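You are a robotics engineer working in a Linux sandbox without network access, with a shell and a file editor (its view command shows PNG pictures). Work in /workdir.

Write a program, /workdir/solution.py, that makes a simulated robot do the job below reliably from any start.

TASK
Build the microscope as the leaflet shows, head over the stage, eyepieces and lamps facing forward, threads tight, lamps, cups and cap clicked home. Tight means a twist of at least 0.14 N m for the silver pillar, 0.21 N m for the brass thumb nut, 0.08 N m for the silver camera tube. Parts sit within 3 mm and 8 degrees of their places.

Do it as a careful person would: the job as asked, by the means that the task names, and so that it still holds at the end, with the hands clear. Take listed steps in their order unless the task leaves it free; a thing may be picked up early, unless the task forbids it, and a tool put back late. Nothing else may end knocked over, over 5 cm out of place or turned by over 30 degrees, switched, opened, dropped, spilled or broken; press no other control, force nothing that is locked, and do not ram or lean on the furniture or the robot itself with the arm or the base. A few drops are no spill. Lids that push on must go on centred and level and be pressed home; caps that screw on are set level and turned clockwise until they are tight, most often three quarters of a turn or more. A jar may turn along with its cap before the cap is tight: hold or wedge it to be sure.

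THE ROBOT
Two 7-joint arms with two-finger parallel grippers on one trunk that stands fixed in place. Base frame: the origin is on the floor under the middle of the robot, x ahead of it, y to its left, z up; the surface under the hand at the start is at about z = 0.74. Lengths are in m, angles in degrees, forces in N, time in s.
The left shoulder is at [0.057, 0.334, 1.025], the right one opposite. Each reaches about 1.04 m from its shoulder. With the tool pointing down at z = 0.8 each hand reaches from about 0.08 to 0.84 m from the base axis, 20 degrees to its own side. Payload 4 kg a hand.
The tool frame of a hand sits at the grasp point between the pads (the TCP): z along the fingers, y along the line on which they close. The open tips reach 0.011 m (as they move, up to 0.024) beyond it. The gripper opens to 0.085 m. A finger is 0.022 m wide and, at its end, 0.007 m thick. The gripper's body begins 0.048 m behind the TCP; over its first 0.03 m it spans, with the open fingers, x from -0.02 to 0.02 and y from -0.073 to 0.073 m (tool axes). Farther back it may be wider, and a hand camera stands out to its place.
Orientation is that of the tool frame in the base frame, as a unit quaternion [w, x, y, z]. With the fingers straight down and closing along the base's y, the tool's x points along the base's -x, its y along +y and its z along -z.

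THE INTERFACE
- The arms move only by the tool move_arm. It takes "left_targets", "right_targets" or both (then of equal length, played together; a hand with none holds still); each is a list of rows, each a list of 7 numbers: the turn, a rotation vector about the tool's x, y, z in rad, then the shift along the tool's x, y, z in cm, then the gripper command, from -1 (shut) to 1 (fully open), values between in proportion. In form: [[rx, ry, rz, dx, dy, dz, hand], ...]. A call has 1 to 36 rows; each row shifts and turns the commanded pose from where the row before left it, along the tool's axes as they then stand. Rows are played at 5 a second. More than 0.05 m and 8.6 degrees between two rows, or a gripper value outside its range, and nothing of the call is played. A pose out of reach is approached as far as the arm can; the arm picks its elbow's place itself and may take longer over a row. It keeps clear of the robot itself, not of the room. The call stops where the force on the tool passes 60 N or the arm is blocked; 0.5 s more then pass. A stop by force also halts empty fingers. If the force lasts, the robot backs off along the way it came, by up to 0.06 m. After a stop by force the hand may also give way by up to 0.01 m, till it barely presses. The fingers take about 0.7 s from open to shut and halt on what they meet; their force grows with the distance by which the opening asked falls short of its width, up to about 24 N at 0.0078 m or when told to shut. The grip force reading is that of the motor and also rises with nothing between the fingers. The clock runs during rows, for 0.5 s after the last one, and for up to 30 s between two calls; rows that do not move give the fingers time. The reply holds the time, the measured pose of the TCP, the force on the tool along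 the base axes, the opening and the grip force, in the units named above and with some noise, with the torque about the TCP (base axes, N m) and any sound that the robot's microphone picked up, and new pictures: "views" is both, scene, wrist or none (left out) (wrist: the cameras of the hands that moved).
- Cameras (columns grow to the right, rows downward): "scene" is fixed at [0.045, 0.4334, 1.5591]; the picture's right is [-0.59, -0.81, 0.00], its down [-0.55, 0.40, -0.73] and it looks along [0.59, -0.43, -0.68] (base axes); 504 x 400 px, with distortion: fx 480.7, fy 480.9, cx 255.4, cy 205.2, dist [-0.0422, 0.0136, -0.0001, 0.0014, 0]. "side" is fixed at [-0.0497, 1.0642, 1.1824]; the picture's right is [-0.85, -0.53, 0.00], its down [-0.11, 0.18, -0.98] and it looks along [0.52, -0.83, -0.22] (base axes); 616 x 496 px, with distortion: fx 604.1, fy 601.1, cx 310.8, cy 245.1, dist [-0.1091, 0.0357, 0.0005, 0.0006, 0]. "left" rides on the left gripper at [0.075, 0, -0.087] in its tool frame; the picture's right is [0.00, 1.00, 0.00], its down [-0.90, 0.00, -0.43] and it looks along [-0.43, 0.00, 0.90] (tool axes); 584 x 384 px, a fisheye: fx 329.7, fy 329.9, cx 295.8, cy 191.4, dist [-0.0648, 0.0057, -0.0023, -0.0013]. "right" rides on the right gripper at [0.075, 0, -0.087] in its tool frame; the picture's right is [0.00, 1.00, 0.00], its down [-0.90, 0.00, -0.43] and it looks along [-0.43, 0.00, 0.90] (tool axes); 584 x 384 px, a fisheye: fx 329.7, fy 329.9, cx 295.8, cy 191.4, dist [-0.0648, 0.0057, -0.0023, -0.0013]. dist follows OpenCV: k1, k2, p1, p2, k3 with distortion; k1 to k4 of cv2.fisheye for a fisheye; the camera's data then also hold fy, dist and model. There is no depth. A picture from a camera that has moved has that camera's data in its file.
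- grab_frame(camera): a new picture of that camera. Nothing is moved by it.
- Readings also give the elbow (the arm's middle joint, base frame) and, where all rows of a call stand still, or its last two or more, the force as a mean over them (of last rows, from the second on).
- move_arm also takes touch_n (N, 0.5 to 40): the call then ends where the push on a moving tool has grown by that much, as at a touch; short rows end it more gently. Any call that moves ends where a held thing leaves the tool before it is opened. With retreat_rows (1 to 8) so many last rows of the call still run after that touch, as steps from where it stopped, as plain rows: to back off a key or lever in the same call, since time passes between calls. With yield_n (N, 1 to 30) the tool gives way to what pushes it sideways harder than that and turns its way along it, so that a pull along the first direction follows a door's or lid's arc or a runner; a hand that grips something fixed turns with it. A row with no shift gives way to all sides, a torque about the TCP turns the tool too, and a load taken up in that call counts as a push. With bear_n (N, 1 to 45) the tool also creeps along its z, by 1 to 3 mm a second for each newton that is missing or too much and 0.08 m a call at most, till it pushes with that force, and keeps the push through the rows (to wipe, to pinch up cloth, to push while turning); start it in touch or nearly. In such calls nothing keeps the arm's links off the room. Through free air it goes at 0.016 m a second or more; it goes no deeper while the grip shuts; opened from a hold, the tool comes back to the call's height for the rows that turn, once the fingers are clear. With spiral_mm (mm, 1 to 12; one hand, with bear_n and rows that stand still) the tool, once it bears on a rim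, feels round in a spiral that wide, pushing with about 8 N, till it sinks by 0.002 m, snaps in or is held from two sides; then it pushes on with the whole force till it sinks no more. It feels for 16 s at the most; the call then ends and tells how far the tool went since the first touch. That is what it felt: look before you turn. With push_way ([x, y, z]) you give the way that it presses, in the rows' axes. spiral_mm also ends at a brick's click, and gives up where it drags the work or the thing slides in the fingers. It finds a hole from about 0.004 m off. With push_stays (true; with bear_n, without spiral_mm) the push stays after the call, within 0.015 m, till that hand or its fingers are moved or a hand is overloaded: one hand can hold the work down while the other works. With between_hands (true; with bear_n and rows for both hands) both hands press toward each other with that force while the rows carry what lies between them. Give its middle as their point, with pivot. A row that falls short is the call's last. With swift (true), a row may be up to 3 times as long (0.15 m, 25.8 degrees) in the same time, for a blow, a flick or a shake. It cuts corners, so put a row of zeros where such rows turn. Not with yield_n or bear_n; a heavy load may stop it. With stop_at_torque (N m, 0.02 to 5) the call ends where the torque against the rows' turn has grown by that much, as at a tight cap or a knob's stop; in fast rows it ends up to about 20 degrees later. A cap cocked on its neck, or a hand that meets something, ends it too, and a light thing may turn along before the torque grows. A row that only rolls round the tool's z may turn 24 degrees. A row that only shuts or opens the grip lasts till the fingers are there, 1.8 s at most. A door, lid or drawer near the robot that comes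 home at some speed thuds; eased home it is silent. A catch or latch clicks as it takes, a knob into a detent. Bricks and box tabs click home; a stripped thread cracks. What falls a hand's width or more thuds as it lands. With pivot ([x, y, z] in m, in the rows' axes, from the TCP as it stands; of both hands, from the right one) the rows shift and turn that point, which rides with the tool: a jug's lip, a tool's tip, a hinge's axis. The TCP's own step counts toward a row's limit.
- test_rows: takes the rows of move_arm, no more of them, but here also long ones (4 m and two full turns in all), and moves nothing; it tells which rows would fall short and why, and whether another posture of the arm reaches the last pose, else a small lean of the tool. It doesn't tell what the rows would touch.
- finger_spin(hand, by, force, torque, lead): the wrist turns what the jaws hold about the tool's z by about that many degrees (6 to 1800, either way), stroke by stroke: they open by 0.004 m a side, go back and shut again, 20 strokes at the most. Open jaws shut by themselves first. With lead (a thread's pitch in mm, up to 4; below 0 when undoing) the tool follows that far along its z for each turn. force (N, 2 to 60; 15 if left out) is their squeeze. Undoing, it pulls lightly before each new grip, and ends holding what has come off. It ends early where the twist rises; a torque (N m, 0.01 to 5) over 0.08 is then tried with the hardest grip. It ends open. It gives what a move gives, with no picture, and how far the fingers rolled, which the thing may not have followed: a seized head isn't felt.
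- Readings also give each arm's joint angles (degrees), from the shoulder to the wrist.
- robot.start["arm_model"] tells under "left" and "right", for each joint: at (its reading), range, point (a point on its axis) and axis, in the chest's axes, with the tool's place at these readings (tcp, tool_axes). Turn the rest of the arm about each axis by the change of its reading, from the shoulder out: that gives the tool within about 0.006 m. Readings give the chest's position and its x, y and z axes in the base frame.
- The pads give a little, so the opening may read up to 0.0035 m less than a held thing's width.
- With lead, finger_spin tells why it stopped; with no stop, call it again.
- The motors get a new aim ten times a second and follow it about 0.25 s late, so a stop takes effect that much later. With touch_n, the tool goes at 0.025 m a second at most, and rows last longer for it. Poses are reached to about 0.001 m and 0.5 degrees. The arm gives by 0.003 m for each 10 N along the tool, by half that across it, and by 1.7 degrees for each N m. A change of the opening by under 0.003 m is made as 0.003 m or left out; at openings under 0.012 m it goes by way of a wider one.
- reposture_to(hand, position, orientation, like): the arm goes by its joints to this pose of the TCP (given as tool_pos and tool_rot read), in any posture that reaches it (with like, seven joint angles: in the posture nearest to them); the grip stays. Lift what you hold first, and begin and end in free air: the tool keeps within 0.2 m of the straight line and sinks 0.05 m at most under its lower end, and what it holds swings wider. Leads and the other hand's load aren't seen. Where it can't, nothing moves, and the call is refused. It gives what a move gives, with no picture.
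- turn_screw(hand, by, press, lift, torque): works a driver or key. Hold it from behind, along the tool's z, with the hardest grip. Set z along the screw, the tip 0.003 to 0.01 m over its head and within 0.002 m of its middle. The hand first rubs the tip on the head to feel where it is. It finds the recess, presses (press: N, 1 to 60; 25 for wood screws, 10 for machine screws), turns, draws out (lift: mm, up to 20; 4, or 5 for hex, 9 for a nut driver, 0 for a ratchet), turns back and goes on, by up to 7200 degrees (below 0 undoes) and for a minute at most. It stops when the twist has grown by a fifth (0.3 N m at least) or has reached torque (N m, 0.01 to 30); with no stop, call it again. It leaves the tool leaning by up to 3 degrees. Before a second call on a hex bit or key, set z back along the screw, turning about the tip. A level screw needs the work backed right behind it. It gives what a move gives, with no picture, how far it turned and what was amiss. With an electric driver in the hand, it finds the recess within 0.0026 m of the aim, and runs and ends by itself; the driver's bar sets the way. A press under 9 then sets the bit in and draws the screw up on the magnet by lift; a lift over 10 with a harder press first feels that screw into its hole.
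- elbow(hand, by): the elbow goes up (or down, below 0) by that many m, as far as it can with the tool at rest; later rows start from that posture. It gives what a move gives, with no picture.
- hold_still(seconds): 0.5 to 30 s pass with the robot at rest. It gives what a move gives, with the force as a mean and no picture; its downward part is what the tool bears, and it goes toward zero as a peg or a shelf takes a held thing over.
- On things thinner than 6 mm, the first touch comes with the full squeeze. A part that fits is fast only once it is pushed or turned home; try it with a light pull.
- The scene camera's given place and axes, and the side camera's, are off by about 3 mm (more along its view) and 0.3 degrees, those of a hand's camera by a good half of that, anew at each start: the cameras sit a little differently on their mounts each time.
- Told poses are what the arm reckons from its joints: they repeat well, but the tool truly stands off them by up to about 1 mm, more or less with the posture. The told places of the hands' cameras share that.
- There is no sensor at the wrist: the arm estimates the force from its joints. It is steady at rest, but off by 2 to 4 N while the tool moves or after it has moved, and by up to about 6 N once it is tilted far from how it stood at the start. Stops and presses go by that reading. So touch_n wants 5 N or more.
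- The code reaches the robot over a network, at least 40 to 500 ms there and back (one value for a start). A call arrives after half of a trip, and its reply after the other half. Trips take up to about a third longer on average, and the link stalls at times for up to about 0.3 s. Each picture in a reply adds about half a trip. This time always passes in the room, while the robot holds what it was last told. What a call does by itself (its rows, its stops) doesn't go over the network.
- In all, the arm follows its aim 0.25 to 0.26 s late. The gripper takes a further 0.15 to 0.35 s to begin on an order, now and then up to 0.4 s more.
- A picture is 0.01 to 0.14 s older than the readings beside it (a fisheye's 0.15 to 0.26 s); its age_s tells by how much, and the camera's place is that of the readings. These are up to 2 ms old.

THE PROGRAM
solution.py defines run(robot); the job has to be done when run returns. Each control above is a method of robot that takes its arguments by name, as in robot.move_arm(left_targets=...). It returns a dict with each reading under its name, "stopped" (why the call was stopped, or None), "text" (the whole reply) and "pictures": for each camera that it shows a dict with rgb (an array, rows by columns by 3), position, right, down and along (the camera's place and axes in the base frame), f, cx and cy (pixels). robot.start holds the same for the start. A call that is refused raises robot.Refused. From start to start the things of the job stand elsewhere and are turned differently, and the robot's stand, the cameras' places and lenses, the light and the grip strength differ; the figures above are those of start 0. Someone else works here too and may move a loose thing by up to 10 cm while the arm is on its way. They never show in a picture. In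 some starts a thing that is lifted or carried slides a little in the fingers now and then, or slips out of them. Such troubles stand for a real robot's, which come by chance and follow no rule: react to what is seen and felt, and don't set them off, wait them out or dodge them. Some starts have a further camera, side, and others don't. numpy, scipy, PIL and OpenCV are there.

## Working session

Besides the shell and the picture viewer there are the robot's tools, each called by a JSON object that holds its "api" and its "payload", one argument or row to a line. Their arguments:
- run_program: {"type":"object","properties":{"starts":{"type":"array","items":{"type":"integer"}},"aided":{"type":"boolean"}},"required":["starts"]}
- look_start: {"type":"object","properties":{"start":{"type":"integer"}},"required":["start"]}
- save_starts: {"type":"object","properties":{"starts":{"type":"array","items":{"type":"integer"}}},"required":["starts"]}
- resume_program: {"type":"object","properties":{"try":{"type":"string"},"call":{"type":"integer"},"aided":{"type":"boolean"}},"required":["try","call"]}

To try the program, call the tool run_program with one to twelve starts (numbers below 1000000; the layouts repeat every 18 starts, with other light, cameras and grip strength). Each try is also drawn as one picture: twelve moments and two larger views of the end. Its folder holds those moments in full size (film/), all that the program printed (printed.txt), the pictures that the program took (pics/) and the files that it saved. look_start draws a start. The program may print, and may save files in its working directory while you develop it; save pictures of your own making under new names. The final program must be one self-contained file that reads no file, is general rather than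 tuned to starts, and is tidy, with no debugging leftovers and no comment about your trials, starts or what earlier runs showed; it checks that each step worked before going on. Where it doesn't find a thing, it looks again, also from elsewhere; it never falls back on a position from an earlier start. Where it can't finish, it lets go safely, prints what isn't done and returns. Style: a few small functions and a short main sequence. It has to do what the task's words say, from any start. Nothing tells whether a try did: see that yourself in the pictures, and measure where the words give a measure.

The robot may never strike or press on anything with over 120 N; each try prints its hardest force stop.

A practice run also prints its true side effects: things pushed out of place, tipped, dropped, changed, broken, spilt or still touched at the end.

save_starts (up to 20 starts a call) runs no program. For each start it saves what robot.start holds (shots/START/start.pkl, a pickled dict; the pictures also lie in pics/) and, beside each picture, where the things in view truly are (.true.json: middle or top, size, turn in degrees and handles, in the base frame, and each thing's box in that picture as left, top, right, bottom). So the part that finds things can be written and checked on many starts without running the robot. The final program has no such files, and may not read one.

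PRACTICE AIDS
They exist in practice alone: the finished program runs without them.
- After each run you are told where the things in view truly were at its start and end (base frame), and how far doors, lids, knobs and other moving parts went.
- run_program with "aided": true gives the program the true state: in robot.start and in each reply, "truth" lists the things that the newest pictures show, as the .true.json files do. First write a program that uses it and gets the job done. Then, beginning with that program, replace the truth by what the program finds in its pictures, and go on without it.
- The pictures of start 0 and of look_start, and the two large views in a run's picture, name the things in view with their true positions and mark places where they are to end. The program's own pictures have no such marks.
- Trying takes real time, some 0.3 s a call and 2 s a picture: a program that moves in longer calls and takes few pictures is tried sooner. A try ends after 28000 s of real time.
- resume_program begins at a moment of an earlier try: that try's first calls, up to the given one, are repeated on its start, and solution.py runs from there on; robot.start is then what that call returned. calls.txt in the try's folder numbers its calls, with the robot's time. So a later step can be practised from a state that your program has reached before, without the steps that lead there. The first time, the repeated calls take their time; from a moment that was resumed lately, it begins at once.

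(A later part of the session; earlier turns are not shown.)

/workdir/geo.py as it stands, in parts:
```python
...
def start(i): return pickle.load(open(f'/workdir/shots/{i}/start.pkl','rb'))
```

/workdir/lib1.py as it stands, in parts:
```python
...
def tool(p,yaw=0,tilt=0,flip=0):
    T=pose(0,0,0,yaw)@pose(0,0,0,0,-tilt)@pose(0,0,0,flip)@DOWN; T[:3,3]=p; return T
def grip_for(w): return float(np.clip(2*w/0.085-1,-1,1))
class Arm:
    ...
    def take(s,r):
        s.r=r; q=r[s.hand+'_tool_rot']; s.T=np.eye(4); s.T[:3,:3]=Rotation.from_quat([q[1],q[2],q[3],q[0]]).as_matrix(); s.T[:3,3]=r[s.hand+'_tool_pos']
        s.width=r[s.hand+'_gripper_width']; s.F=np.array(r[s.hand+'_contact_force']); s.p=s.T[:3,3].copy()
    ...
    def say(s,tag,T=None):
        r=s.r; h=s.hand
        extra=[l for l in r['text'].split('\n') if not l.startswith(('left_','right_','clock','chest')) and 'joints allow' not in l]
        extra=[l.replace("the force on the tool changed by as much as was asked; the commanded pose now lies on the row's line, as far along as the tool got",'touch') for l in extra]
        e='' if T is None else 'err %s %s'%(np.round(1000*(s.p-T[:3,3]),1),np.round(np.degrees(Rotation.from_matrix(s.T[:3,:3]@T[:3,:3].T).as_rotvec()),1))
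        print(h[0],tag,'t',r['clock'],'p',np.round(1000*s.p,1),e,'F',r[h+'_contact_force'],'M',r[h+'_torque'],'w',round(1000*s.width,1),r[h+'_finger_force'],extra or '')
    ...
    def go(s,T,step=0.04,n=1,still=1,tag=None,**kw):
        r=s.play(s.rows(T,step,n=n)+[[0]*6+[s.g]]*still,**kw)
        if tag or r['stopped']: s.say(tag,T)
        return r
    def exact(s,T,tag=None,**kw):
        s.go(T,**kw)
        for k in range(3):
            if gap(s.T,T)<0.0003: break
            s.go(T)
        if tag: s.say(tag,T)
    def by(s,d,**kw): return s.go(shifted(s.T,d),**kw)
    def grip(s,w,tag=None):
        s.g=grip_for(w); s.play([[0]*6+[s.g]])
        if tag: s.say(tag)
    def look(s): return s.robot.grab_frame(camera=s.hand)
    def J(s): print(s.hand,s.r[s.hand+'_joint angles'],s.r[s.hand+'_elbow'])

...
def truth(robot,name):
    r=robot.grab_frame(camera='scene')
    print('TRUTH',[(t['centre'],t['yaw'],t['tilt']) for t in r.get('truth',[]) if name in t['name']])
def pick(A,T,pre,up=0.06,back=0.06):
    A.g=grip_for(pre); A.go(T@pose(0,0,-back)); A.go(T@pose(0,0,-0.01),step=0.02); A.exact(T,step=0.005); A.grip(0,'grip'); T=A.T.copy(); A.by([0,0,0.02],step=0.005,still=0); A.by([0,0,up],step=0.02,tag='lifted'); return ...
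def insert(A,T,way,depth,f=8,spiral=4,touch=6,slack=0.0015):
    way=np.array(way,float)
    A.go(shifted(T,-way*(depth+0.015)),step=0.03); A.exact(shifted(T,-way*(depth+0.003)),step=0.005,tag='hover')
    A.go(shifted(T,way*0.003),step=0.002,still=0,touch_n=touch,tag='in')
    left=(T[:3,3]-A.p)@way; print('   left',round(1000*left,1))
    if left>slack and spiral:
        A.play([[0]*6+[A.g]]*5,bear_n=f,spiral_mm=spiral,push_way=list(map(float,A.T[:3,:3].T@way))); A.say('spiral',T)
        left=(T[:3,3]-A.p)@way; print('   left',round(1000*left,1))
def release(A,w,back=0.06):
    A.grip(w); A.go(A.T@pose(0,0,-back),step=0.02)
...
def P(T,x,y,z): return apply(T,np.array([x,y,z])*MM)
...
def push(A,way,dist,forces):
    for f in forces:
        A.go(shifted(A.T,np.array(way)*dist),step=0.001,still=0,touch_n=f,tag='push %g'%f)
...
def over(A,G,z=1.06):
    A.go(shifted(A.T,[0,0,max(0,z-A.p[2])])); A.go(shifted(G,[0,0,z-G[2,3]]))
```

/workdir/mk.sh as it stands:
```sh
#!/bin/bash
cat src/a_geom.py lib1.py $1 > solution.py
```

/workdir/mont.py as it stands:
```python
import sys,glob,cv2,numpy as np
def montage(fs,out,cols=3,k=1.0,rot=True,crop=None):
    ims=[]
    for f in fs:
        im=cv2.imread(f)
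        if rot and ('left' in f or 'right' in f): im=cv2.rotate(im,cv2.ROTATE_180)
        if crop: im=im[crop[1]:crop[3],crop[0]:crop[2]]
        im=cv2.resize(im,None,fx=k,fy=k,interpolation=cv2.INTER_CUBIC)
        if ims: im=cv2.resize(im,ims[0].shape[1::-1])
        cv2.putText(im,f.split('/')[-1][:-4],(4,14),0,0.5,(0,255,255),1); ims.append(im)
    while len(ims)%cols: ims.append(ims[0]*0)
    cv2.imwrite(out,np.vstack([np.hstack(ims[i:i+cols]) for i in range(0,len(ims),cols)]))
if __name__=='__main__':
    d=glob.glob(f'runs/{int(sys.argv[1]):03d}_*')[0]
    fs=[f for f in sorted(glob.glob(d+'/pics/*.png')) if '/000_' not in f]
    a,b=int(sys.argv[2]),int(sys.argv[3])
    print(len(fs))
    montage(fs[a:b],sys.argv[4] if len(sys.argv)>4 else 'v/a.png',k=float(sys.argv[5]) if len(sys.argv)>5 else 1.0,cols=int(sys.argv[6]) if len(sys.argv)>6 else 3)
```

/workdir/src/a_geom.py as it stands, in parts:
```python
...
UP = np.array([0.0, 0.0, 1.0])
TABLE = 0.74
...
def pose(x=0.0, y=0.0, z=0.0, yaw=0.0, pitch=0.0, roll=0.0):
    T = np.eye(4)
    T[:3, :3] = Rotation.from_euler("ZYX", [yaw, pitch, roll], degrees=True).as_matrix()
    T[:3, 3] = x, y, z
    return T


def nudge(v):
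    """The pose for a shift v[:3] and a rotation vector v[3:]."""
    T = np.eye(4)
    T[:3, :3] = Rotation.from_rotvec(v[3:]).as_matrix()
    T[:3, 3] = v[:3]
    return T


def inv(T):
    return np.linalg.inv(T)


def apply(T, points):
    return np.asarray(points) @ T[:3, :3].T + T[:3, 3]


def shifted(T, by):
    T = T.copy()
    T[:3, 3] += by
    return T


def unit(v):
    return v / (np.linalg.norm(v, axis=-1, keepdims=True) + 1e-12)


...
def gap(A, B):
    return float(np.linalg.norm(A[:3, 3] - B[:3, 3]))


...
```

View /workdir/v/a.png

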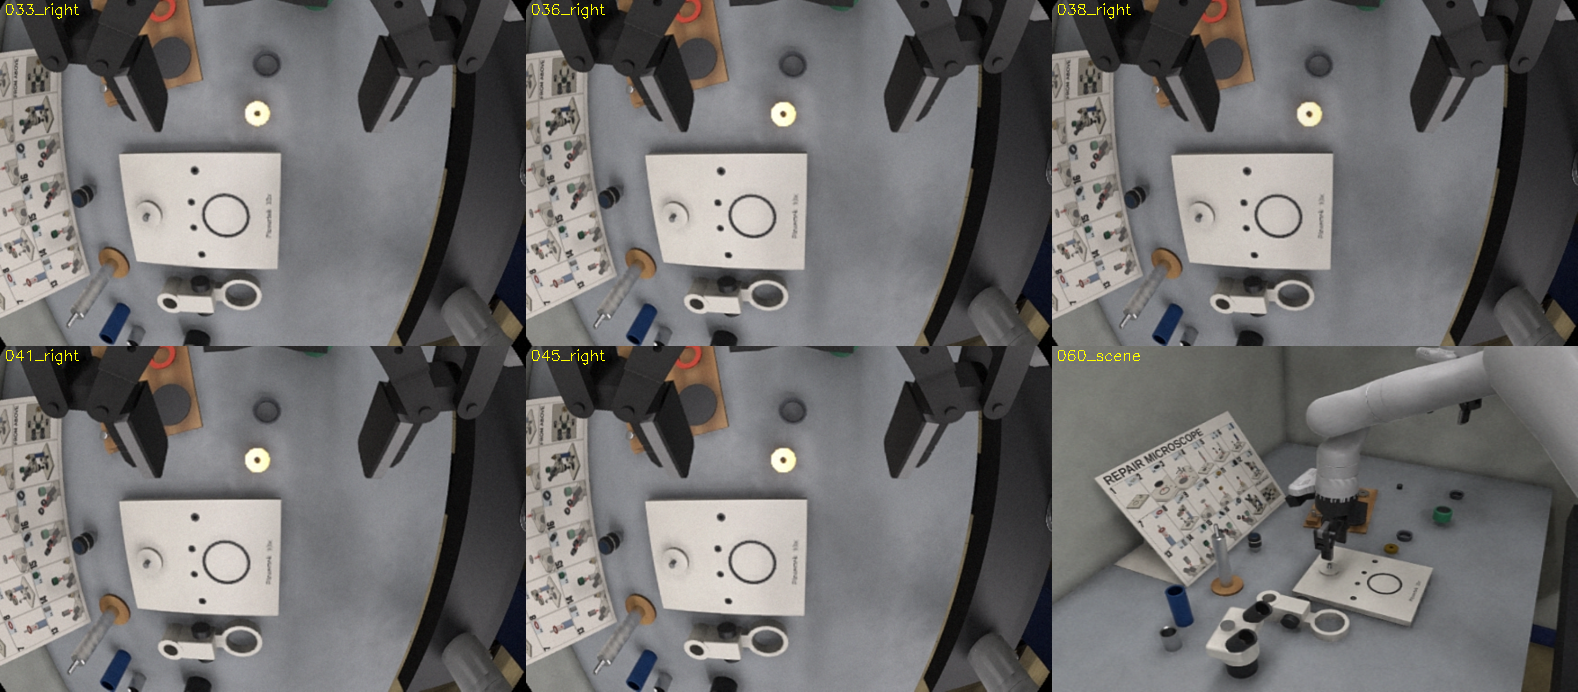

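```bash
cd /workdir; awk '$2>505 && $2<520' runs/008_start9/calls.txt
cat > e6.py <<'EOF'
def run(robot):
    L,R=Arm(robot,'left'),Arm(robot,'right'); R.g=grip_for(0.045)
    print('nut')
    R.go(tool([0.55,-0.1,1.03],-90)); R.go(tool([0.55,-0.2,1.03],-170)); R.take(robot.elbow(hand='right',by=0.1)); R.J()
    T=tool([.4613,-.4177,TABLE+.003+.0234],-170); over(R,T,1.0); pick(R,T,0.05); R.look()
    G=tool(P(B,-75,0,182+26.4),-170); over(R,G,1.02); insert(R,G,-UP,0.026); R.look(); truth(robot,'nut')
    R.grip(0.045); truth(robot,'nut')
    for k in range(6):
        r=robot.finger_spin(hand='right',by=1800,force=30,torque=0.3,lead=1.5); R.take(r); R.say('spin'); R.J()
        truth(robot,'nut'); truth(robot,'focus'); truth(robot,'base')
        if r['stopped']: break
    R.look(); R.g=grip_for(0.046); R.by([0,0,0.08],step=0.02); R.look(); truth(robot,'cap')
EOF
./mk.sh e6.py
```

```text
249 509.2 s move_arm
250 509.3 s grab_frame
251 509.5 s grab_frame
252 511.2 s move_arm
253 512.8 s move_arm
254 512.9 s grab_frame
255 514.0 s move_arm
256 517.3 s move_arm
257 518.4 s move_arm
```

{"api": "resume_program", "payload": {
  "try": "008_start9",
  "call": 255,
  "aided": true
}}

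```text
start 9: the program ran to its end; ended at 773 s after 43 calls; force stops 0; side effects: none; picture: runs/010_start9/film.png
truly, at the start (base frame, m): microscope base middle [0.475, -0.039, 0.761], turned -95.0 degrees; black stage plate middle [0.658, -0.205, 0.759], turned -90.0 degrees; stage clip middle [0.733, -0.19, 0.768], turned -90.0 degrees; stage clip middle [0.733, -0.24, 0.768], turned -90.0 degrees; blue spacer sleeve middle [0.756, -0.005, 0.787], turned -141.0 degrees; red thrust ring middle [0.658, -0.28, 0.758], turned -90.0 degrees; focus arm middle [0.543, 0.183, 0.765], turned 34.0 degrees; steel washer middle [0.658, -0.35, 0.757], turned -90.0 degrees; microscope head middle [0.558, 0.391, 0.818], turned 26.0 degrees; green eyepiece camera middle [0.56, -0.322, 0.766], turned 58.0 degrees; eyepiece middle [0.543, -0.179, 0.765], turned -91.0 degrees; eyepiece middle [0.929, -0.3, 0.765], turned 45.0 degrees; spot lamp middle [0.743, -0.3, 0.805], turned -90.0 degrees; spot lamp middle [0.743, -0.36, 0.805], turned -90.0 degrees; silver pillar middle [0.697, 0.185, 0.837], turned -94.0 degrees; brass thumb nut middle [0.461, -0.418, 0.747], turned 111.0 degrees
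truly, at the end (base frame, m): microscope base middle [0.475, -0.036, 0.761], turned -93.0 degrees; black stage plate middle [0.435, -0.034, 0.765], turned -93.0 degrees; stage clip middle [0.465, -0.016, 0.766], turned -93.0 degrees; stage clip middle [0.462, -0.055, 0.766], turned -94.0 degrees; blue spacer sleeve middle [0.551, -0.04, 0.817], turned -176.0 degrees; red thrust ring middle [0.551, -0.041, 0.867], turned -93.0 degrees; focus arm middle [0.487, -0.034, 0.894], turned -97.0 degrees; steel washer middle [0.551, -0.041, 0.92], turned -94.0 degrees; microscope head middle [0.558, 0.391, 0.818], turned 26.0 degrees; green eyepiece camera middle [0.56, -0.322, 0.766], turned 58.0 degrees; eyepiece middle [0.543, -0.179, 0.765], turned -91.0 degrees; eyepiece middle [0.929, -0.3, 0.765], turned 45.0 degrees; spot lamp middle [0.47, 0.02, 0.773], turned -130.0 degrees; spot lamp middle [0.461, -0.102, 0.804], turned -93.0 degrees; silver pillar middle [0.55, -0.041, 0.859], turned -88.0 degrees; brass thumb nut middle [0.55, -0.041, 0.929], turned -22.0 degrees
nut
right [-0.4, 30.6, -26.7, 71.8, 13.4, 80.7, -15.2] [0.2722, -0.3381, 1.3889]
r grip t 534.2 p [ 461.7 -418.   766.4]  F [-1.3, 0.7, -0.7] M [-0.15, -0.22, -0.22] w 31.3 27.9 
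r lifted t 537.2 p [ 461.2 -417.6  846.3] err [-0.2  0.5 -1.3] [-0.   0.1 -0. ] F [-0.4, 0.2, -1.4] M [0.04, 0.02, -0.22] w 31.3 27.7 
r hover t 546.7 p [550.1 -40.1 977.5] err [-0.1  0.1  0.1] [ 0.1 -0.3  0.1] F [-0.2, 1.3, -1.1] M [-0.25, 0.03, -0.15] w 31.3 28.0 
r in t 550.2 p [551.  -40.6 955.7] err [ 0.8 -0.4 10.3] [-0.1 -0.   0.1] F [1.5, 2.0, -0.8] M [-0.31, 0.03, -0.11] w 31.3 27.2 ['stopped in row 15 (right hand): touch']
   left 7.3
r spiral t 567.5 p [551.1 -40.8 954.4] err [ 0.9 -0.6  6. ] [ 0.5  0.7 -0. ] F [-0.7, 2.4, 6.6] M [-0.08, -0.07, -0.22] w 30.7 27.8 ['the right tool went since the first touch: [0.0004, -0.0002, -0.0012]']
   left 6.0
TRUTH [([0.55, -0.041, 0.936], 114.0, 0)]
TRUTH [([0.55, -0.041, 0.936], 114.0, 0)]
r spin t 635.6 p [550.6 -40.6 950.6]  F [-0.7, 1.8, -1.0] M [-0.24, -0.04, -0.14] w 47.1 0.0 ['fingers rolled: 880.0', 'strokes: 6']
right [45.8, 41.3, 31.2, 68.1, -21.1, 75.7, -166.1] [0.26, -0.1339, 1.3392]
TRUTH [([0.55, -0.041, 0.933], -45.0, 0)]
TRUTH [([0.487, -0.037, 0.893], -93.0, 1)]
TRUTH [([0.475, -0.036, 0.761], -93.0, 0)]
r spin t 698.7 p [551.  -40.9 948.4]  F [-0.9, 1.0, -1.8] M [-0.12, -0.07, -0.28] w 47.1 0.0 ['fingers rolled: 720.0', 'strokes: 5']
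right [46.6, 41.7, 33.3, 68.4, -23.0, 75.9, -165.6] [0.2589, -0.1291, 1.3361]
TRUTH [([0.55, -0.041, 0.931], -46.0, 0)]
TRUTH [([0.487, -0.037, 0.893], -93.0, 1)]
TRUTH [([0.475, -0.036, 0.761], -93.0, 0)]
r spin t 770.3 p [550.1 -40.7 946. ]  F [-0.1, 1.6, 0.3] M [-0.16, 0.03, -0.2] w 47.1 0.1 ['fingers rolled: 690.0', 'strokes: 6', 'stopped: the twist at the wrist rose to the torque asked for']
right [37.6, 39.1, 14.3, 69.4, -10.2, 71.7, -90.8] [0.275, -0.1719, 1.3501]
TRUTH [([0.55, -0.041, 0.929], -22.0, 0)]
TRUTH [([0.487, -0.034, 0.894], -97.0, 0)]
TRUTH [([0.475, -0.036, 0.761], -93.0, 0)]
TRUTH []
```

```bash
cd /workdir; tail -1 runs/010_start9/calls.txt
cat > e7.py <<'EOF'
def run(robot):
    L,R=Arm(robot,'left'),Arm(robot,'right'); R.g=grip_for(0.045)
    print('cap')
    R.J(); R.go(tool([0.56,-0.06,1.03],-180)); R.J()
    T=tool([.6335,-.0797,TABLE+.003+.024],-180); over(R,T,1.0); pick(R,T,0.035); R.look()
    G=tool(P(B,-75,0,197+27),-180); over(R,G,1.02); insert(R,G,-UP,0.011,spiral=0); R.look(); truth(robot,'cap')
    push(R,-UP,0.014,(10,15,20,26)); truth(robot,'cap'); release(R,0.03); R.look(); over(R,tool([0.5,-0.3,1.05],-180))
    print('head')
    H=pose(.5544,.3987,TABLE,-63.8)
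    L.go(tool([0.52,0.35,1.05],120)); T=tool(P(H,0,0,112),206.2); L.g=grip_for(0.066); over(L,T,1.0); L.J(); L.exact(shifted(T,[0,0,0.06]),step=0.01); L.look()
    L.go(T,step=0.002,still=0,touch_n=5,tag='down'); L.look(); truth(robot,'head')
    if L.r['stopped']: L.by([0,0,0.003])
    L.grip(0,'grip'); T=L.T.copy(); L.look(); truth(robot,'head'); L.by([0,0,0.02],step=0.005,still=0); L.by([0,0,0.1],step=0.02,tag='lifted',still=4); truth(robot,'head'); L.look()
    A1=pose(.5503,-.0405,TABLE,173.2)
    G=A1@pose(.115,0,.101)@inv(H)@T; over(L,G,1.07); L.J(); truth(robot,'head'); insert(L,G,-UP,0.05); L.look(); truth(robot,'head'); truth(robot,'focus')
    release(L,0.066,0.08); L.look(); truth(robot,'head')
EOF
./mk.sh e7.py
```

```text
298 773.1 s grab_frame
```

{"api": "resume_program", "payload": {
  "try": "010_start9",
  "call": 298,
  "aided": true
}}

```text
start 9: the program ran to its end; ended at 872 s after 67 calls; force stops 0; side effects: none; picture: runs/011_start9/film.png
truly, at the start (base frame, m): microscope base middle [0.475, -0.039, 0.761], turned -95.0 degrees; black stage plate middle [0.658, -0.205, 0.759], turned -90.0 degrees; stage clip middle [0.733, -0.19, 0.768], turned -90.0 degrees; stage clip middle [0.733, -0.24, 0.768], turned -90.0 degrees; blue spacer sleeve middle [0.756, -0.005, 0.787], turned -141.0 degrees; red thrust ring middle [0.658, -0.28, 0.758], turned -90.0 degrees; focus arm middle [0.543, 0.183, 0.765], turned 34.0 degrees; steel washer middle [0.658, -0.35, 0.757], turned -90.0 degrees; microscope head middle [0.558, 0.391, 0.818], turned 26.0 degrees; green eyepiece camera middle [0.56, -0.322, 0.766], turned 58.0 degrees; eyepiece middle [0.543, -0.179, 0.765], turned -91.0 degrees; eyepiece middle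 [0.929, -0.3, 0.765], turned 45.0 degrees; spot lamp middle [0.743, -0.3, 0.805], turned -90.0 degrees; spot lamp middle [0.743, -0.36, 0.805], turned -90.0 degrees; silver pillar middle [0.697, 0.185, 0.837], turned -94.0 degrees; brass thumb nut middle [0.461, -0.418, 0.747], turned 111.0 degrees
truly, at the end (base frame, m): microscope base middle [0.475, -0.036, 0.761], turned -93.0 degrees; black stage plate middle [0.435, -0.034, 0.765], turned -93.0 degrees; stage clip middle [0.465, -0.016, 0.766], turned -93.0 degrees; stage clip middle [0.462, -0.055, 0.766], turned -94.0 degrees; blue spacer sleeve middle [0.551, -0.04, 0.817], turned -176.0 degrees; focus arm middle [0.487, -0.033, 0.893], turned -97.0 degrees; steel washer middle [0.551, -0.041, 0.92], turned -94.0 degrees; microscope head middle [0.428, -0.026, 0.918], turned -97.0 degrees; green eyepiece camera middle [0.56, -0.322, 0.766], turned 58.0 degrees; eyepiece middle [0.543, -0.179, 0.765], turned -91.0 degrees; eyepiece middle [0.929, -0.3, 0.765], turned 45.0 degrees; spot lamp middle [0.47, 0.02, 0.773], turned -130.0 degrees; spot lamp middle [0.461, -0.102, 0.804], turned -93.0 degrees; silver pillar middle [0.55, -0.041, 0.859], turned -88.0 degrees; brass thumb nut middle [0.55, -0.041, 0.929], turned -22.0 degrees; black end cap middle [0.55, -0.041, 0.947], turned 80.0 degrees
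cap
right [37.2, 36.5, 14.9, 59.1, -9.5, 84.4, -91.9] [0.2639, -0.1818, 1.362]
right [28.2, 37.3, 0.3, 56.3, -0.4, 86.5, -28.1] [0.287, -0.2139, 1.3591]
r grip t 787.1 p [633.7 -79.7 766.1]  F [-1.0, 0.7, -1.6] M [-0.01, -0.12, -0.19] w 16.1 28.0 
r lifted t 791.0 p [633.6 -79.4 845.9] err [ 0.4  0.1 -0. ] [0. 0. 0.] F [-0.1, 1.4, -0.5] M [-0.18, 0.0, -0.19] w 16.1 27.8 
r hover t 800.2 p [549.9 -39.8 978.2] err [-0.3  0.4  0.2] [ 0.2 -0.2  0.1] F [-0.6, 1.9, 0.8] M [-0.21, 0.01, -0.22] w 16.1 28.2 
r in t 803.0 p [550.4 -40.2 966.4] err [ 0.2 -0.   5.4] [ 0.  -0.   0.1] F [-0.9, 1.0, -0.2] M [-0.11, -0.11, -0.04] w 16.1 27.4 ['stopped in row 9 (right hand): touch']
   left 2.4
TRUTH []
r push 10 t 805.9 p [550.3 -40.7 965.3] err [-0.1 -0.5 12.9] [0.1 0.  0. ] F [-0.5, 1.3, 0.3] M [-0.24, -0.07, -0.02] w 16.1 28.0 ['heard: snap', 'stopped in row 10 (right hand): touch']
r push 15 t 809.1 p [550.2 -40.7 965.3] err [-0.1  0.  14. ] [ 0.1 -0.5 -0. ] F [-0.2, 0.7, 0.3] M [-0.23, -0.06, -0.04] w 16.1 28.2 ['stopped in row 13 (right hand): touch']
r push 20 t 812.9 p [550.3 -40.6 965.2] err [ 0.1  0.1 13.9] [-0.1 -0.1 -0. ] F [0.2, -0.1, 0.3] M [-0.12, -0.01, -0.03] w 16.1 27.8 ['stopped in row 15 (right hand): touch']
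r push 26 t 816.5 p [550.5 -40.5 965. ] err [ 0.2  0.1 13.8] [-0.1  0.1 -0. ] F [-3.1, -2.9, 18.7] M [-0.44, 0.19, -0.08] w 15.5 27.5 
TRUTH []
head
left [-11.8, 28.3, -5.8, 77.9, 2.5, 74.1, -20.1] [0.254, 0.3759, 1.3962]
l down t 843.5 p [554.5 398.7 851.4] err [ 0.1  0.  -0.6] [-0.1 -0.1 -0.2] F [-1.7, -0.7, -0.1] M [0.12, -0.46, 0.28] w 66.3 0.1 
TRUTH [([0.558, 0.391, 0.818], 26.0, 0)]
l grip t 845.6 p [554.7 398.6 852.1]  F [-2.2, -0.9, -0.5] M [0.11, -0.54, 0.24] w 56.1 27.1 
TRUTH [([0.558, 0.391, 0.818], 26.0, 0)]
l lifted t 850.0 p [555.  398.5 971.5] err [-0.4 -0.1 -0.3] [-0.   0.1 -0. ] F [-2.2, -0.6, -5.3] M [0.11, -0.34, 0.17] w 56.1 27.6 
TRUTH [([0.558, 0.392, 0.937], 26.0, 0)]
left [24.3, 33.8, -38.4, 62.2, 20.3, 90.1, 39.2] [0.273, 0.2411, 1.3771]
TRUTH [([0.428, -0.027, 1.036], -97.0, 0)]
l hover t 861.6 p [ 436.4  -27.1 1006.2] err [ 0.5 -0.   0.1] [ 0.1 -0.3 -0.3] F [-1.2, -2.6, -5.6] M [0.52, 0.0, 0.24] w 56.1 27.5 
l in t 868.2 p [436.4 -27.7 952.5] err [ 0.5 -0.6  2.4] [-0.  -0.1  0. ] F [-0.4, -1.5, -3.2] M [0.23, 0.03, 0.54] w 56.1 27.9 ['stopped in row 29 (left hand): touch']
   left -0.6
TRUTH [([0.428, -0.026, 0.918], -97.0, 0)]
TRUTH [([0.487, -0.033, 0.894], -97.0, 0)]
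TRUTH [([0.428, -0.026, 0.918], -97.0, 0)]
```

```bash
cd /workdir; head -14 runs/011_start9/printed.txt | cut -c1-250; python mont.py 11 0 40 v/a.png 0.6 5
```

```text
cap
right [37.2, 36.5, 14.9, 59.1, -9.5, 84.4, -91.9] [0.2639, -0.1818, 1.362]
right [28.2, 37.3, 0.3, 56.3, -0.4, 86.5, -28.1] [0.287, -0.2139, 1.3591]
r grip t 787.1 p [633.7 -79.7 766.1]  F [-1.0, 0.7, -1.6] M [-0.01, -0.12, -0.19] w 16.1 28.0 
r lifted t 791.0 p [633.6 -79.4 845.9] err [ 0.4  0.1 -0. ] [0. 0. 0.] F [-0.1, 1.4, -0.5] M [-0.18, 0.0, -0.19] w 16.1 27.8 
r hover t 800.2 p [549.9 -39.8 978.2] err [-0.3  0.4  0.2] [ 0.2 -0.2  0.1] F [-0.6, 1.9, 0.8] M [-0.21, 0.01, -0.22] w 16.1 28.2 
r in t 803.0 p [550.4 -40.2 966.4] err [ 0.2 -0.   5.4] [ 0.  -0.   0.1] F [-0.9, 1.0, -0.2] M [-0.11, -0.11, -0.04] w 16.1 27.4 ['stopped in row 9 (right hand): touch']
   left 2.4
TRUTH []
r push 10 t 805.9 p [550.3 -40.7 965.3] err [-0.1 -0.5 12.9] [0.1 0.  0. ] F [-0.5, 1.3, 0.3] M [-0.24, -0.07, -0.02] w 16.1 28.0 ['heard: snap', 'stopped in row 10 (right hand): touch']
r push 15 t 809.1 p [550.2 -40.7 965.3] err [-0.1  0.  14. ] [ 0.1 -0.5 -0. ] F [-0.2, 0.7, 0.3] M [-0.23, -0.06, -0.04] w 16.1 28.2 ['stopped in row 13 (right hand): touch']
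r push 20 t 812.9 p [550.3 -40.6 965.2] err [ 0.1  0.1 13.9] [-0.1 -0.1 -0. ] F [0.2, -0.1, 0.3] M [-0.12, -0.01, -0.03] w 16.1 27.8 ['stopped in row 15 (right hand): touch']
r push 26 t 816.5 p [550.5 -40.5 965. ] err [ 0.2  0.1 13.8] [-0.1  0.1 -0. ] F [-3.1, -2.9, 18.7] M [-0.44, 0.19, -0.08] w 15.5 27.5 
TRUTH []
19
```

View /workdir/v/a.png

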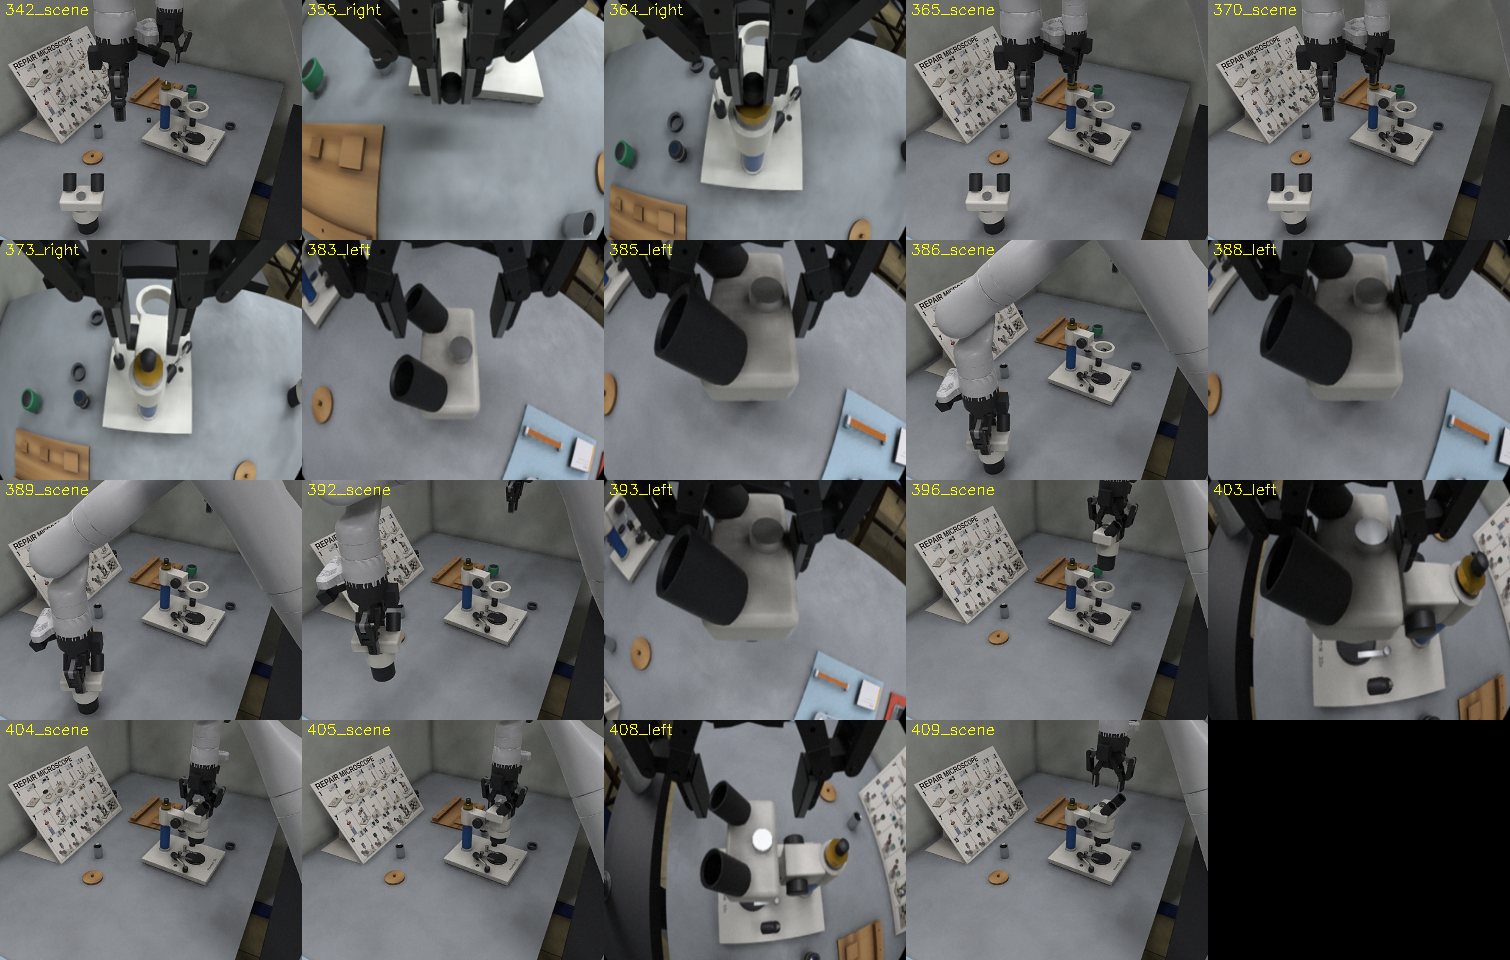

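```bash
cd /workdir; tail -1 runs/011_start9/calls.txt
cat > e8.py <<'EOF'
def run(robot):
    L,R=Arm(robot,'left'),Arm(robot,'right'); R.g=grip_for(0.03); L.g=grip_for(0.05)
    H=pose(.4361,-.0269,TABLE+.101,173.2)
    L.go(tool([0.5,0.1,1.08],150))
    T=tool([.744,.0836,TABLE+.035],-20,20,180)@pose(0,0,-0.008); over(L,T,0.97); L.J(); L.exact(T@pose(0,0,-0.07)); L.look(); pick(L,T,0.05); L.look()
    T=tool([.62,.16,TABLE+.035],-20,20,180)@pose(0,0,-0.008); over(L,T,0.88); insert(L,T,-UP,0.0,spiral=0); release(L,0.05); L.look()
    T=tool([.62,.16,TABLE+.045],160); L.go(shifted(T,[0,0,0.07])); pick(L,T,0.05); L.look()
    G=tool(P(H,-11,0,118+45),120); over(L,G,1.06); L.J(); insert(L,G,-UP,0.012); L.look(); truth(robot,'tube')
    L.grip(0.04); truth(robot,'tube'); L.look()
    for k in range(3):
        r=robot.finger_spin(hand='left',by=720,force=20,torque=0.12,lead=1.0); L.take(r); L.say('spin'); L.J()
        truth(robot,'tube'); truth(robot,'head'); truth(robot,'focus')
        if r['stopped']: break
    L.look()
EOF
./mk.sh e8.py
```

```text
365 872.0 s grab_frame
```

{"api": "resume_program", "payload": {
  "try": "011_start9",
  "call": 365,
  "aided": true
}}

```text
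start 9: the program ran to its end; ended at 1051 s after 60 calls; force stops 0; side effects: none; picture: runs/012_start9/film.png
truly, at the start (base frame, m): microscope base middle [0.475, -0.039, 0.761], turned -95.0 degrees; black stage plate middle [0.658, -0.205, 0.759], turned -90.0 degrees; stage clip middle [0.733, -0.19, 0.768], turned -90.0 degrees; stage clip middle [0.733, -0.24, 0.768], turned -90.0 degrees; blue spacer sleeve middle [0.756, -0.005, 0.787], turned -141.0 degrees; red thrust ring middle [0.658, -0.28, 0.758], turned -90.0 degrees; focus arm middle [0.543, 0.183, 0.765], turned 34.0 degrees; steel washer middle [0.658, -0.35, 0.757], turned -90.0 degrees; microscope head middle [0.558, 0.391, 0.818], turned 26.0 degrees; green eyepiece camera middle [0.56, -0.322, 0.766], turned 58.0 degrees; eyepiece middle [0.543, -0.179, 0.765], turned -91.0 degrees; eyepiece middle [0.929, -0.3, 0.765], turned 45.0 degrees; spot lamp middle [0.743, -0.3, 0.805], turned -90.0 degrees; spot lamp middle [0.743, -0.36, 0.805], turned -90.0 degrees; silver pillar middle [0.697, 0.185, 0.837], turned -94.0 degrees; brass thumb nut middle [0.461, -0.418, 0.747], turned 111.0 degrees
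truly, at the end (base frame, m): microscope base middle [0.475, -0.036, 0.761], turned -93.0 degrees; black stage plate middle [0.435, -0.034, 0.765], turned -93.0 degrees; stage clip middle [0.465, -0.016, 0.766], turned -93.0 degrees; stage clip middle [0.462, -0.055, 0.766], turned -94.0 degrees; blue spacer sleeve middle [0.551, -0.04, 0.817], turned -176.0 degrees; focus arm middle [0.488, -0.03, 0.893], turned -100.0 degrees; steel washer middle [0.551, -0.041, 0.92], turned -96.0 degrees; microscope head middle [0.433, -0.015, 0.918], turned -150.0 degrees; green eyepiece camera middle [0.56, -0.322, 0.766], turned 58.0 degrees; eyepiece middle [0.543, -0.179, 0.765], turned -91.0 degrees; eyepiece middle [0.929, -0.3, 0.765], turned 45.0 degrees; spot lamp middle [0.47, 0.02, 0.773], turned -130.0 degrees; spot lamp middle [0.461, -0.102, 0.804], turned -93.0 degrees; brass thumb nut middle [0.55, -0.041, 0.929], turned -22.0 degrees; black end cap middle [0.55, -0.041, 0.947], turned 80.0 degrees; silver camera tube middle [0.443, -0.031, 0.983], turned -127.0 degrees
left [13.3, 48.2, -16.4, 51.8, 15.1, 61.8, -7.3] [0.365, 0.2642, 1.3069]
l grip t 891.5 p [741.4  84.6 782. ]  F [0.1, -0.8, 0.7] M [0.08, 0.21, 0.18] w 30.1 27.9 
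l lifted t 894.7 p [741.   85.1 862.4] err [ 0.   0.5 -0.2] [ 0.1 -0.   0.1] F [0.0, -1.5, -0.2] M [0.16, 0.11, 0.01] w 30.1 28.3 
l hover t 903.5 p [617.6 161.6 784.5] err [ 0.2  0.7 -1. ] [-0.2  0.2  0.1] F [-0.2, -1.3, 0.2] M [0.13, 0.22, 0.1] w 30.1 28.1 
l in t 904.7 p [618.3 160.4 782. ] err [ 0.9 -0.5  2.5] [-0.3 -0.2  0.1] F [-0.3, -1.3, 3.7] M [0.49, 0.02, 0.18] w 30.1 28.0 
   left -0.5
l grip t 914.9 p [619.9 160.2 785.3]  F [-1.2, -1.2, -0.3] M [0.24, -0.12, 0.1] w 30.1 27.9 
l lifted t 918.0 p [620.1 160.  865.6] err [0.1 0.4 0.1] [0. 0. 0.] F [-2.2, -1.3, -0.9] M [0.14, -0.43, 0.15] w 30.1 27.8 
left [33.3, 31.5, -17.6, 62.8, 9.0, 86.6, 11.1] [0.245, 0.2151, 1.3848]
l hover t 927.6 p [ 446.6  -28.6 1018.7] err [-0.4 -0.4 -0.3] [ 0.2  0.1 -0. ] F [-2.5, -1.0, -1.4] M [0.25, -0.55, 0.21] w 30.1 27.6 
l in t 929.5 p [ 447.5  -28.3 1012.6] err [ 0.5 -0.1 11.6] [ 0.2  0.1 -0. ] F [-2.2, -2.3, 0.1] M [0.34, -0.31, 0.3] w 30.1 27.9 ['stopped in row 6 (left hand): touch']
   left 8.6
l spiral t 946.7 p [ 447.1  -26.8 1007.8] err [0.1 1.4 3.8] [-0.3  0.   0.8] F [-3.2, -1.4, 5.5] M [0.38, -0.3, 0.22] w 29.1 28.1 ['the left tool went since the first touch: [-0.0003, 0.0019, -0.0043]']
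   left 3.8
TRUTH []
TRUTH []
l spin t 998.6 p [ 446.8  -28.3 1007. ]  F [-1.1, -1.3, -0.6] M [0.16, -0.31, 0.31] w 44.0 0.1 ['fingers rolled: 720.0', 'strokes: 5']
left [16.2, 42.4, -56.2, 68.8, 34.4, 85.8, 172.4] [0.331, 0.2601, 1.3392]
TRUTH []
TRUTH [([0.428, -0.025, 0.918], -98.0, 0)]
TRUTH [([0.487, -0.033, 0.893], -97.0, 0)]
l spin t 1050.4 p [ 441.2  -27.9 1007.6]  F [-0.9, -2.1, 0.1] M [0.49, -0.16, 0.13] w 44.3 0.0 ['fingers rolled: 396.0', 'strokes: 5', 'stopped: the twist at the wrist rose to the torque asked for']
left [36.7, 32.2, -11.9, 70.4, 6.8, 78.9, 4.3] [0.2418, 0.2011, 1.3811]
TRUTH []
TRUTH [([0.433, -0.015, 0.918], -150.0, 0)]
TRUTH [([0.488, -0.03, 0.893], -100.0, 0)]
```

```bash
cd /workdir; head -8 runs/012_start9/printed.txt | cut -c1-250; python mont.py 12 0 40 v/a.png 0.6 5
```

```text
left [13.3, 48.2, -16.4, 51.8, 15.1, 61.8, -7.3] [0.365, 0.2642, 1.3069]
l grip t 891.5 p [741.4  84.6 782. ]  F [0.1, -0.8, 0.7] M [0.08, 0.21, 0.18] w 30.1 27.9 
l lifted t 894.7 p [741.   85.1 862.4] err [ 0.   0.5 -0.2] [ 0.1 -0.   0.1] F [0.0, -1.5, -0.2] M [0.16, 0.11, 0.01] w 30.1 28.3 
l hover t 903.5 p [617.6 161.6 784.5] err [ 0.2  0.7 -1. ] [-0.2  0.2  0.1] F [-0.2, -1.3, 0.2] M [0.13, 0.22, 0.1] w 30.1 28.1 
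l in t 904.7 p [618.3 160.4 782. ] err [ 0.9 -0.5  2.5] [-0.3 -0.2  0.1] F [-0.3, -1.3, 3.7] M [0.49, 0.02, 0.18] w 30.1 28.0 
   left -0.5
l grip t 914.9 p [619.9 160.2 785.3]  F [-1.2, -1.2, -0.3] M [0.24, -0.12, 0.1] w 30.1 27.9 
l lifted t 918.0 p [620.1 160.  865.6] err [0.1 0.4 0.1] [0. 0. 0.] F [-2.2, -1.3, -0.9] M [0.14, -0.43, 0.15] w 30.1 27.8 
16
```

View /workdir/v/a.png

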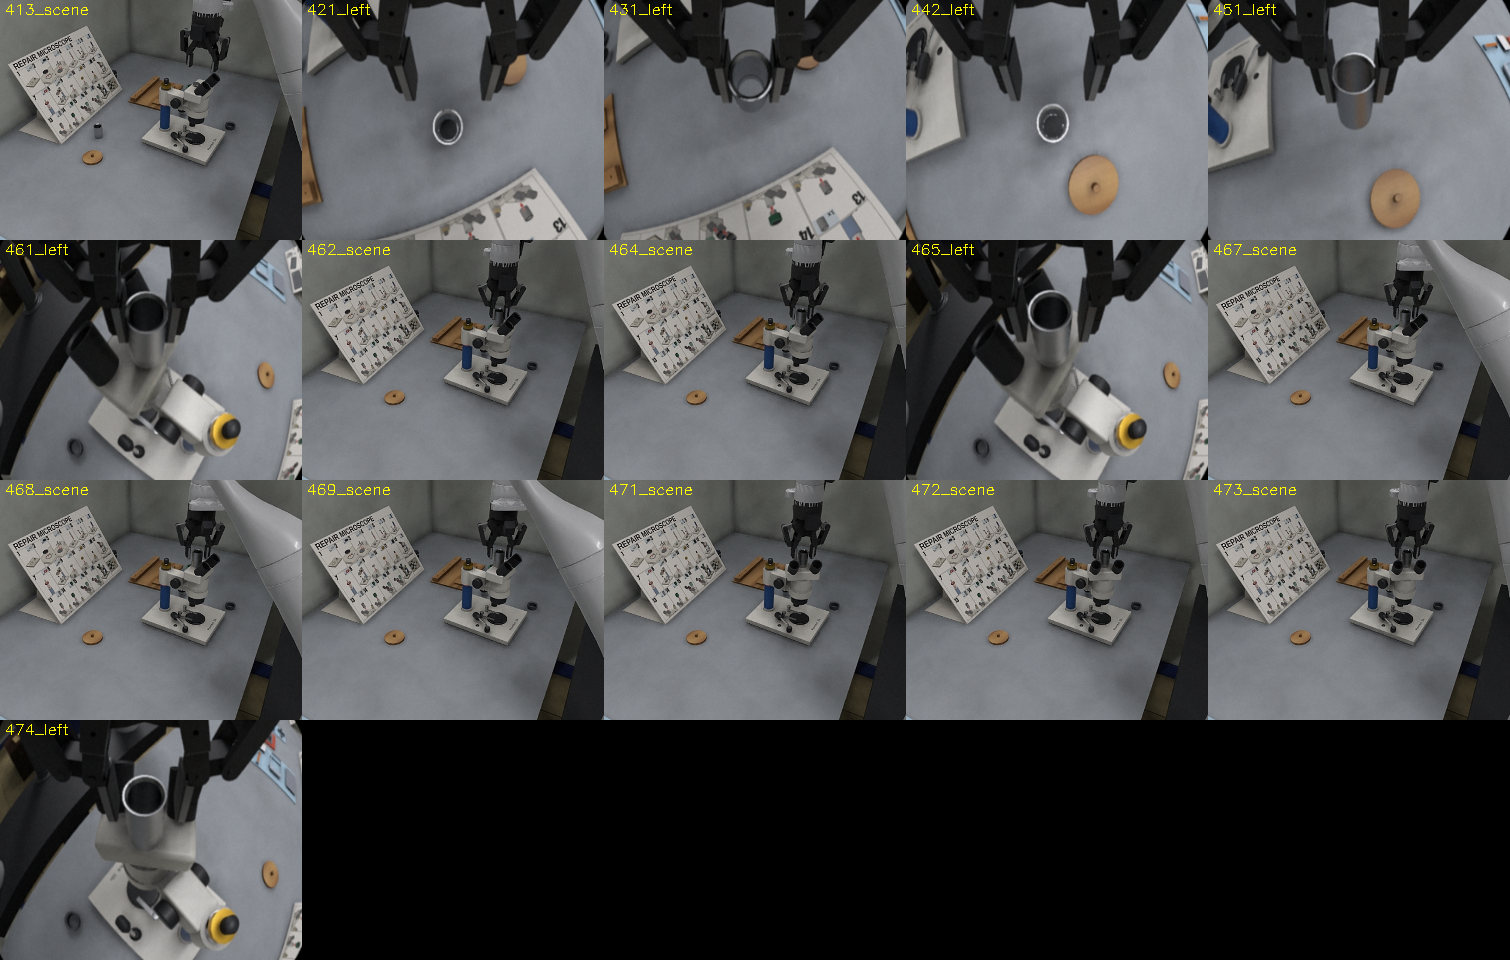

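```bash
cd /workdir; cat > t8.py <<'EOF'
import sys; sys.path.insert(0,'src')
from a_geom import *
exec(open('lib1.py').read())
import geo,re,ast
s=geo.start(2)
class K:
    def __init__(k,s,hand):
        m=s['arm_model'][hand]; C=np.eye(4); C[:3,:3]=np.array(s['chest axes']).T; C[:3,3]=s['chest position']
        k.q0=np.radians(m['at']); k.p=apply(C,m['point']); k.a=unit(np.array(m['axis'])@C[:3,:3].T); k.rng=np.radians(m['range'])
        k.T=np.eye(4); k.T[:3,:3]=Rotation.from_matrix(C[:3,:3]@np.array(m['tool_axes']).T).as_matrix(); k.T[:3,3]=apply(C,m['tcp'])
    def fk(k,q):
        Rs=Rotation.from_rotvec(k.a*(q-k.q0)[:,None]).as_matrix(); R=np.eye(3); t=np.zeros(3); P=[];A=[]
        for i in range(7):
            P.append(R@k.p[i]+t); A.append(R@k.a[i]); t=t+R@(k.p[i]-Rs[i]@k.p[i]); R=R@Rs[i]
        M=np.eye(4); M[:3,:3]=R; M[:3,3]=t
        return M@k.T,np.array(P),np.array(A)
    def step(k,q,G,w):
        for it in range(3):
            T,P,A=k.fk(q); e=np.r_[G[:3,3]-T[:3,3],Rotation.from_matrix(G[:3,:3]@T[:3,:3].T).as_rotvec()]
            J=np.vstack([np.cross(A,T[:3,3]-P).T,A.T])
            q=q+w*(J.T@np.linalg.solve((J*w)@J.T+1e-6*np.eye(6),e))
        return q
    def path(k,q,G,w):
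        T=k.fk(q)[0]; rv=Rotation.from_matrix(T[:3,:3].T@G[:3,:3]).as_rotvec()
        for u in np.linspace(0,1,21)[1:]:
            X=T@nudge(np.r_[0,0,0,rv*u]); X[:3,3]=T[:3,3]*(1-u)+G[:3,3]*u; q=k.step(q,X,w)
        return q
if __name__=='__main__':
  for hand in ('right','left'):
    k=K(s,hand); q=k.q0
    for l in open('runs/009_start2/printed.txt'):
        m=re.match(hand[0]+r' (\(.*?\)|elbow \S+|start) (\[.*?\]) (\[.*?\])',l)
        if not m: continue
        qt=np.radians(ast.literal_eval(m[2]))
        if m[1][0]=='(' and 'stopped' not in l:
            G=tool(*ast.literal_eval(m[1])); qp=k.path(q,G,np.ones(7))
            print(hand[0],m[1],np.round(np.degrees(qp-qt)),np.round(1000*(k.fk(qp)[1][3]-ast.literal_eval(m[3]))), round(1000*gap(k.fk(qt)[0],G),1))
        q=qt
EOF
python t8.py; awk '$2>946 && $2<1000' runs/012_start9/calls.txt
```

```text
r ([0.55, -0.2, 1.0], -60, 0, 0) [-0. -0. -0.  0.  0. -0. -0.] [-1. -0.  0.] 0.3
r ([0.55, -0.2, 1.0], -120, 0, 0) [-0. -0. -0.  0.  0. -0.  0.] [-0. -1.  0.] 1.0
r ([0.55, -0.2, 1.0], -180, 0, 0) [-0.  0. -0. -0.  0.  0.  0.] [ 1. -1. -1.] 0.8
r ([0.45, -0.42, 0.95], -180, 0, 0) [-0.  0. -0. -0.  0.  0. -0.] [ 0. -1. -0.] 0.6
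r ([0.36, -0.3, 0.9], -180, 0, 0) [-0.  0. -0. -0.  0. -0. -0.] [ 1.  0. -0.] 0.7
r ([0.36, -0.1, 1.0], -180, 0, 0) [-0. -0. -0. -0.  0.  0. -0.] [ 0.  0. -0.] 0.4
r ([0.55, 0.0, 1.05], -180, 0, 0) [-0. -0. -0.  0.  0.  0. -0.] [-0. -1.  0.] 1.3
r ([0.55, -0.2, 1.0], -180, 0, 0) [ 1.  0.  1.  0. -0. -0.  0.] [-0.  3. -0.] 2.0
r ([0.55, -0.2, 1.0], -180, 0, 0) [ 0.  0.  0. -0.  0. -0. -0.] [0. 0. 0.] 1.0
r ([0.45, -0.42, 0.95], -180, 0, 0) [-1. -0. -1.  0.  0. -0. -0.] [-0. -1. -0.] 1.6
r ([0.55, -0.2, 1.0], -180, 0, 0) [-1. -0. -1.  0.  0. -0. -0.] [-0. -2.  0.] 1.7
r ([0.55, -0.2, 1.0], -250, 0, 0) [-1.  0. -1. -0.  0. -0. -0.] [ 0. -1. -0.] 0.4
r ([0.55, -0.2, 1.0], -300, 0, 0) [-0.  0. -0. -0.  0.  0. -0.] [ 1. -1. -0.] 0.7
r ([0.55, -0.2, 1.0], -180, 0, 0) [ 1. -0.  1.  0. -1. -0.  0.] [-1.  2. -0.] 0.6
r ([0.75, -0.3, 0.95], 0, 40, 180) [-0. -0. -0. -0.  1. -0. -1.] [-1. -1.  0.] 2.0
r ([0.55, -0.2, 1.0], -90, 0, 0) [ 0.  0.  0. -0. -0.  0. -0.] [-0.  1. -1.] 1.0
r ([0.5, -0.25, 1.05], -120, 0, 0) [-0.  0. -0.  0.  0.  0.  0.] [ 0. -0. -1.] 0.4
l ([0.5, 0.35, 1.02], 60, 0, 0) [ 0. -0.  0.  0.  0. -0.  0.] [-1. -1. -0.] 0.6
l ([0.5, 0.25, 1.0], 90, 0, 0) [-0.  0.  0. -0. -1.  0.  1.] [1. 1. 0.] 1.0
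l ([0.5, 0.25, 1.0], 180, 0, 0) [ 1. -0.  1.  0. -0. -0.  0.] [-0. -2.  0.] 0.6
l ([0.5, 0.25, 1.0], 270, 0, 0) [ 0.  0.  1. -0. -0.  0.  1.] [ 1. -2. -1.] 0.8
l ([0.5, 0.25, 1.0], 180, 0, 0) [ 0. -0.  1.  0. -0.  0.  0.] [-0. -1.  0.] 0.3
411 946.7 s move_arm
412 946.8 s grab_frame
413 947.0 s grab_frame
414 948.7 s move_arm
415 948.8 s grab_frame
416 949.0 s grab_frame
417 998.6 s finger_spin
418 998.7 s grab_frame
419 998.9 s grab_frame
420 999.0 s grab_frame
```

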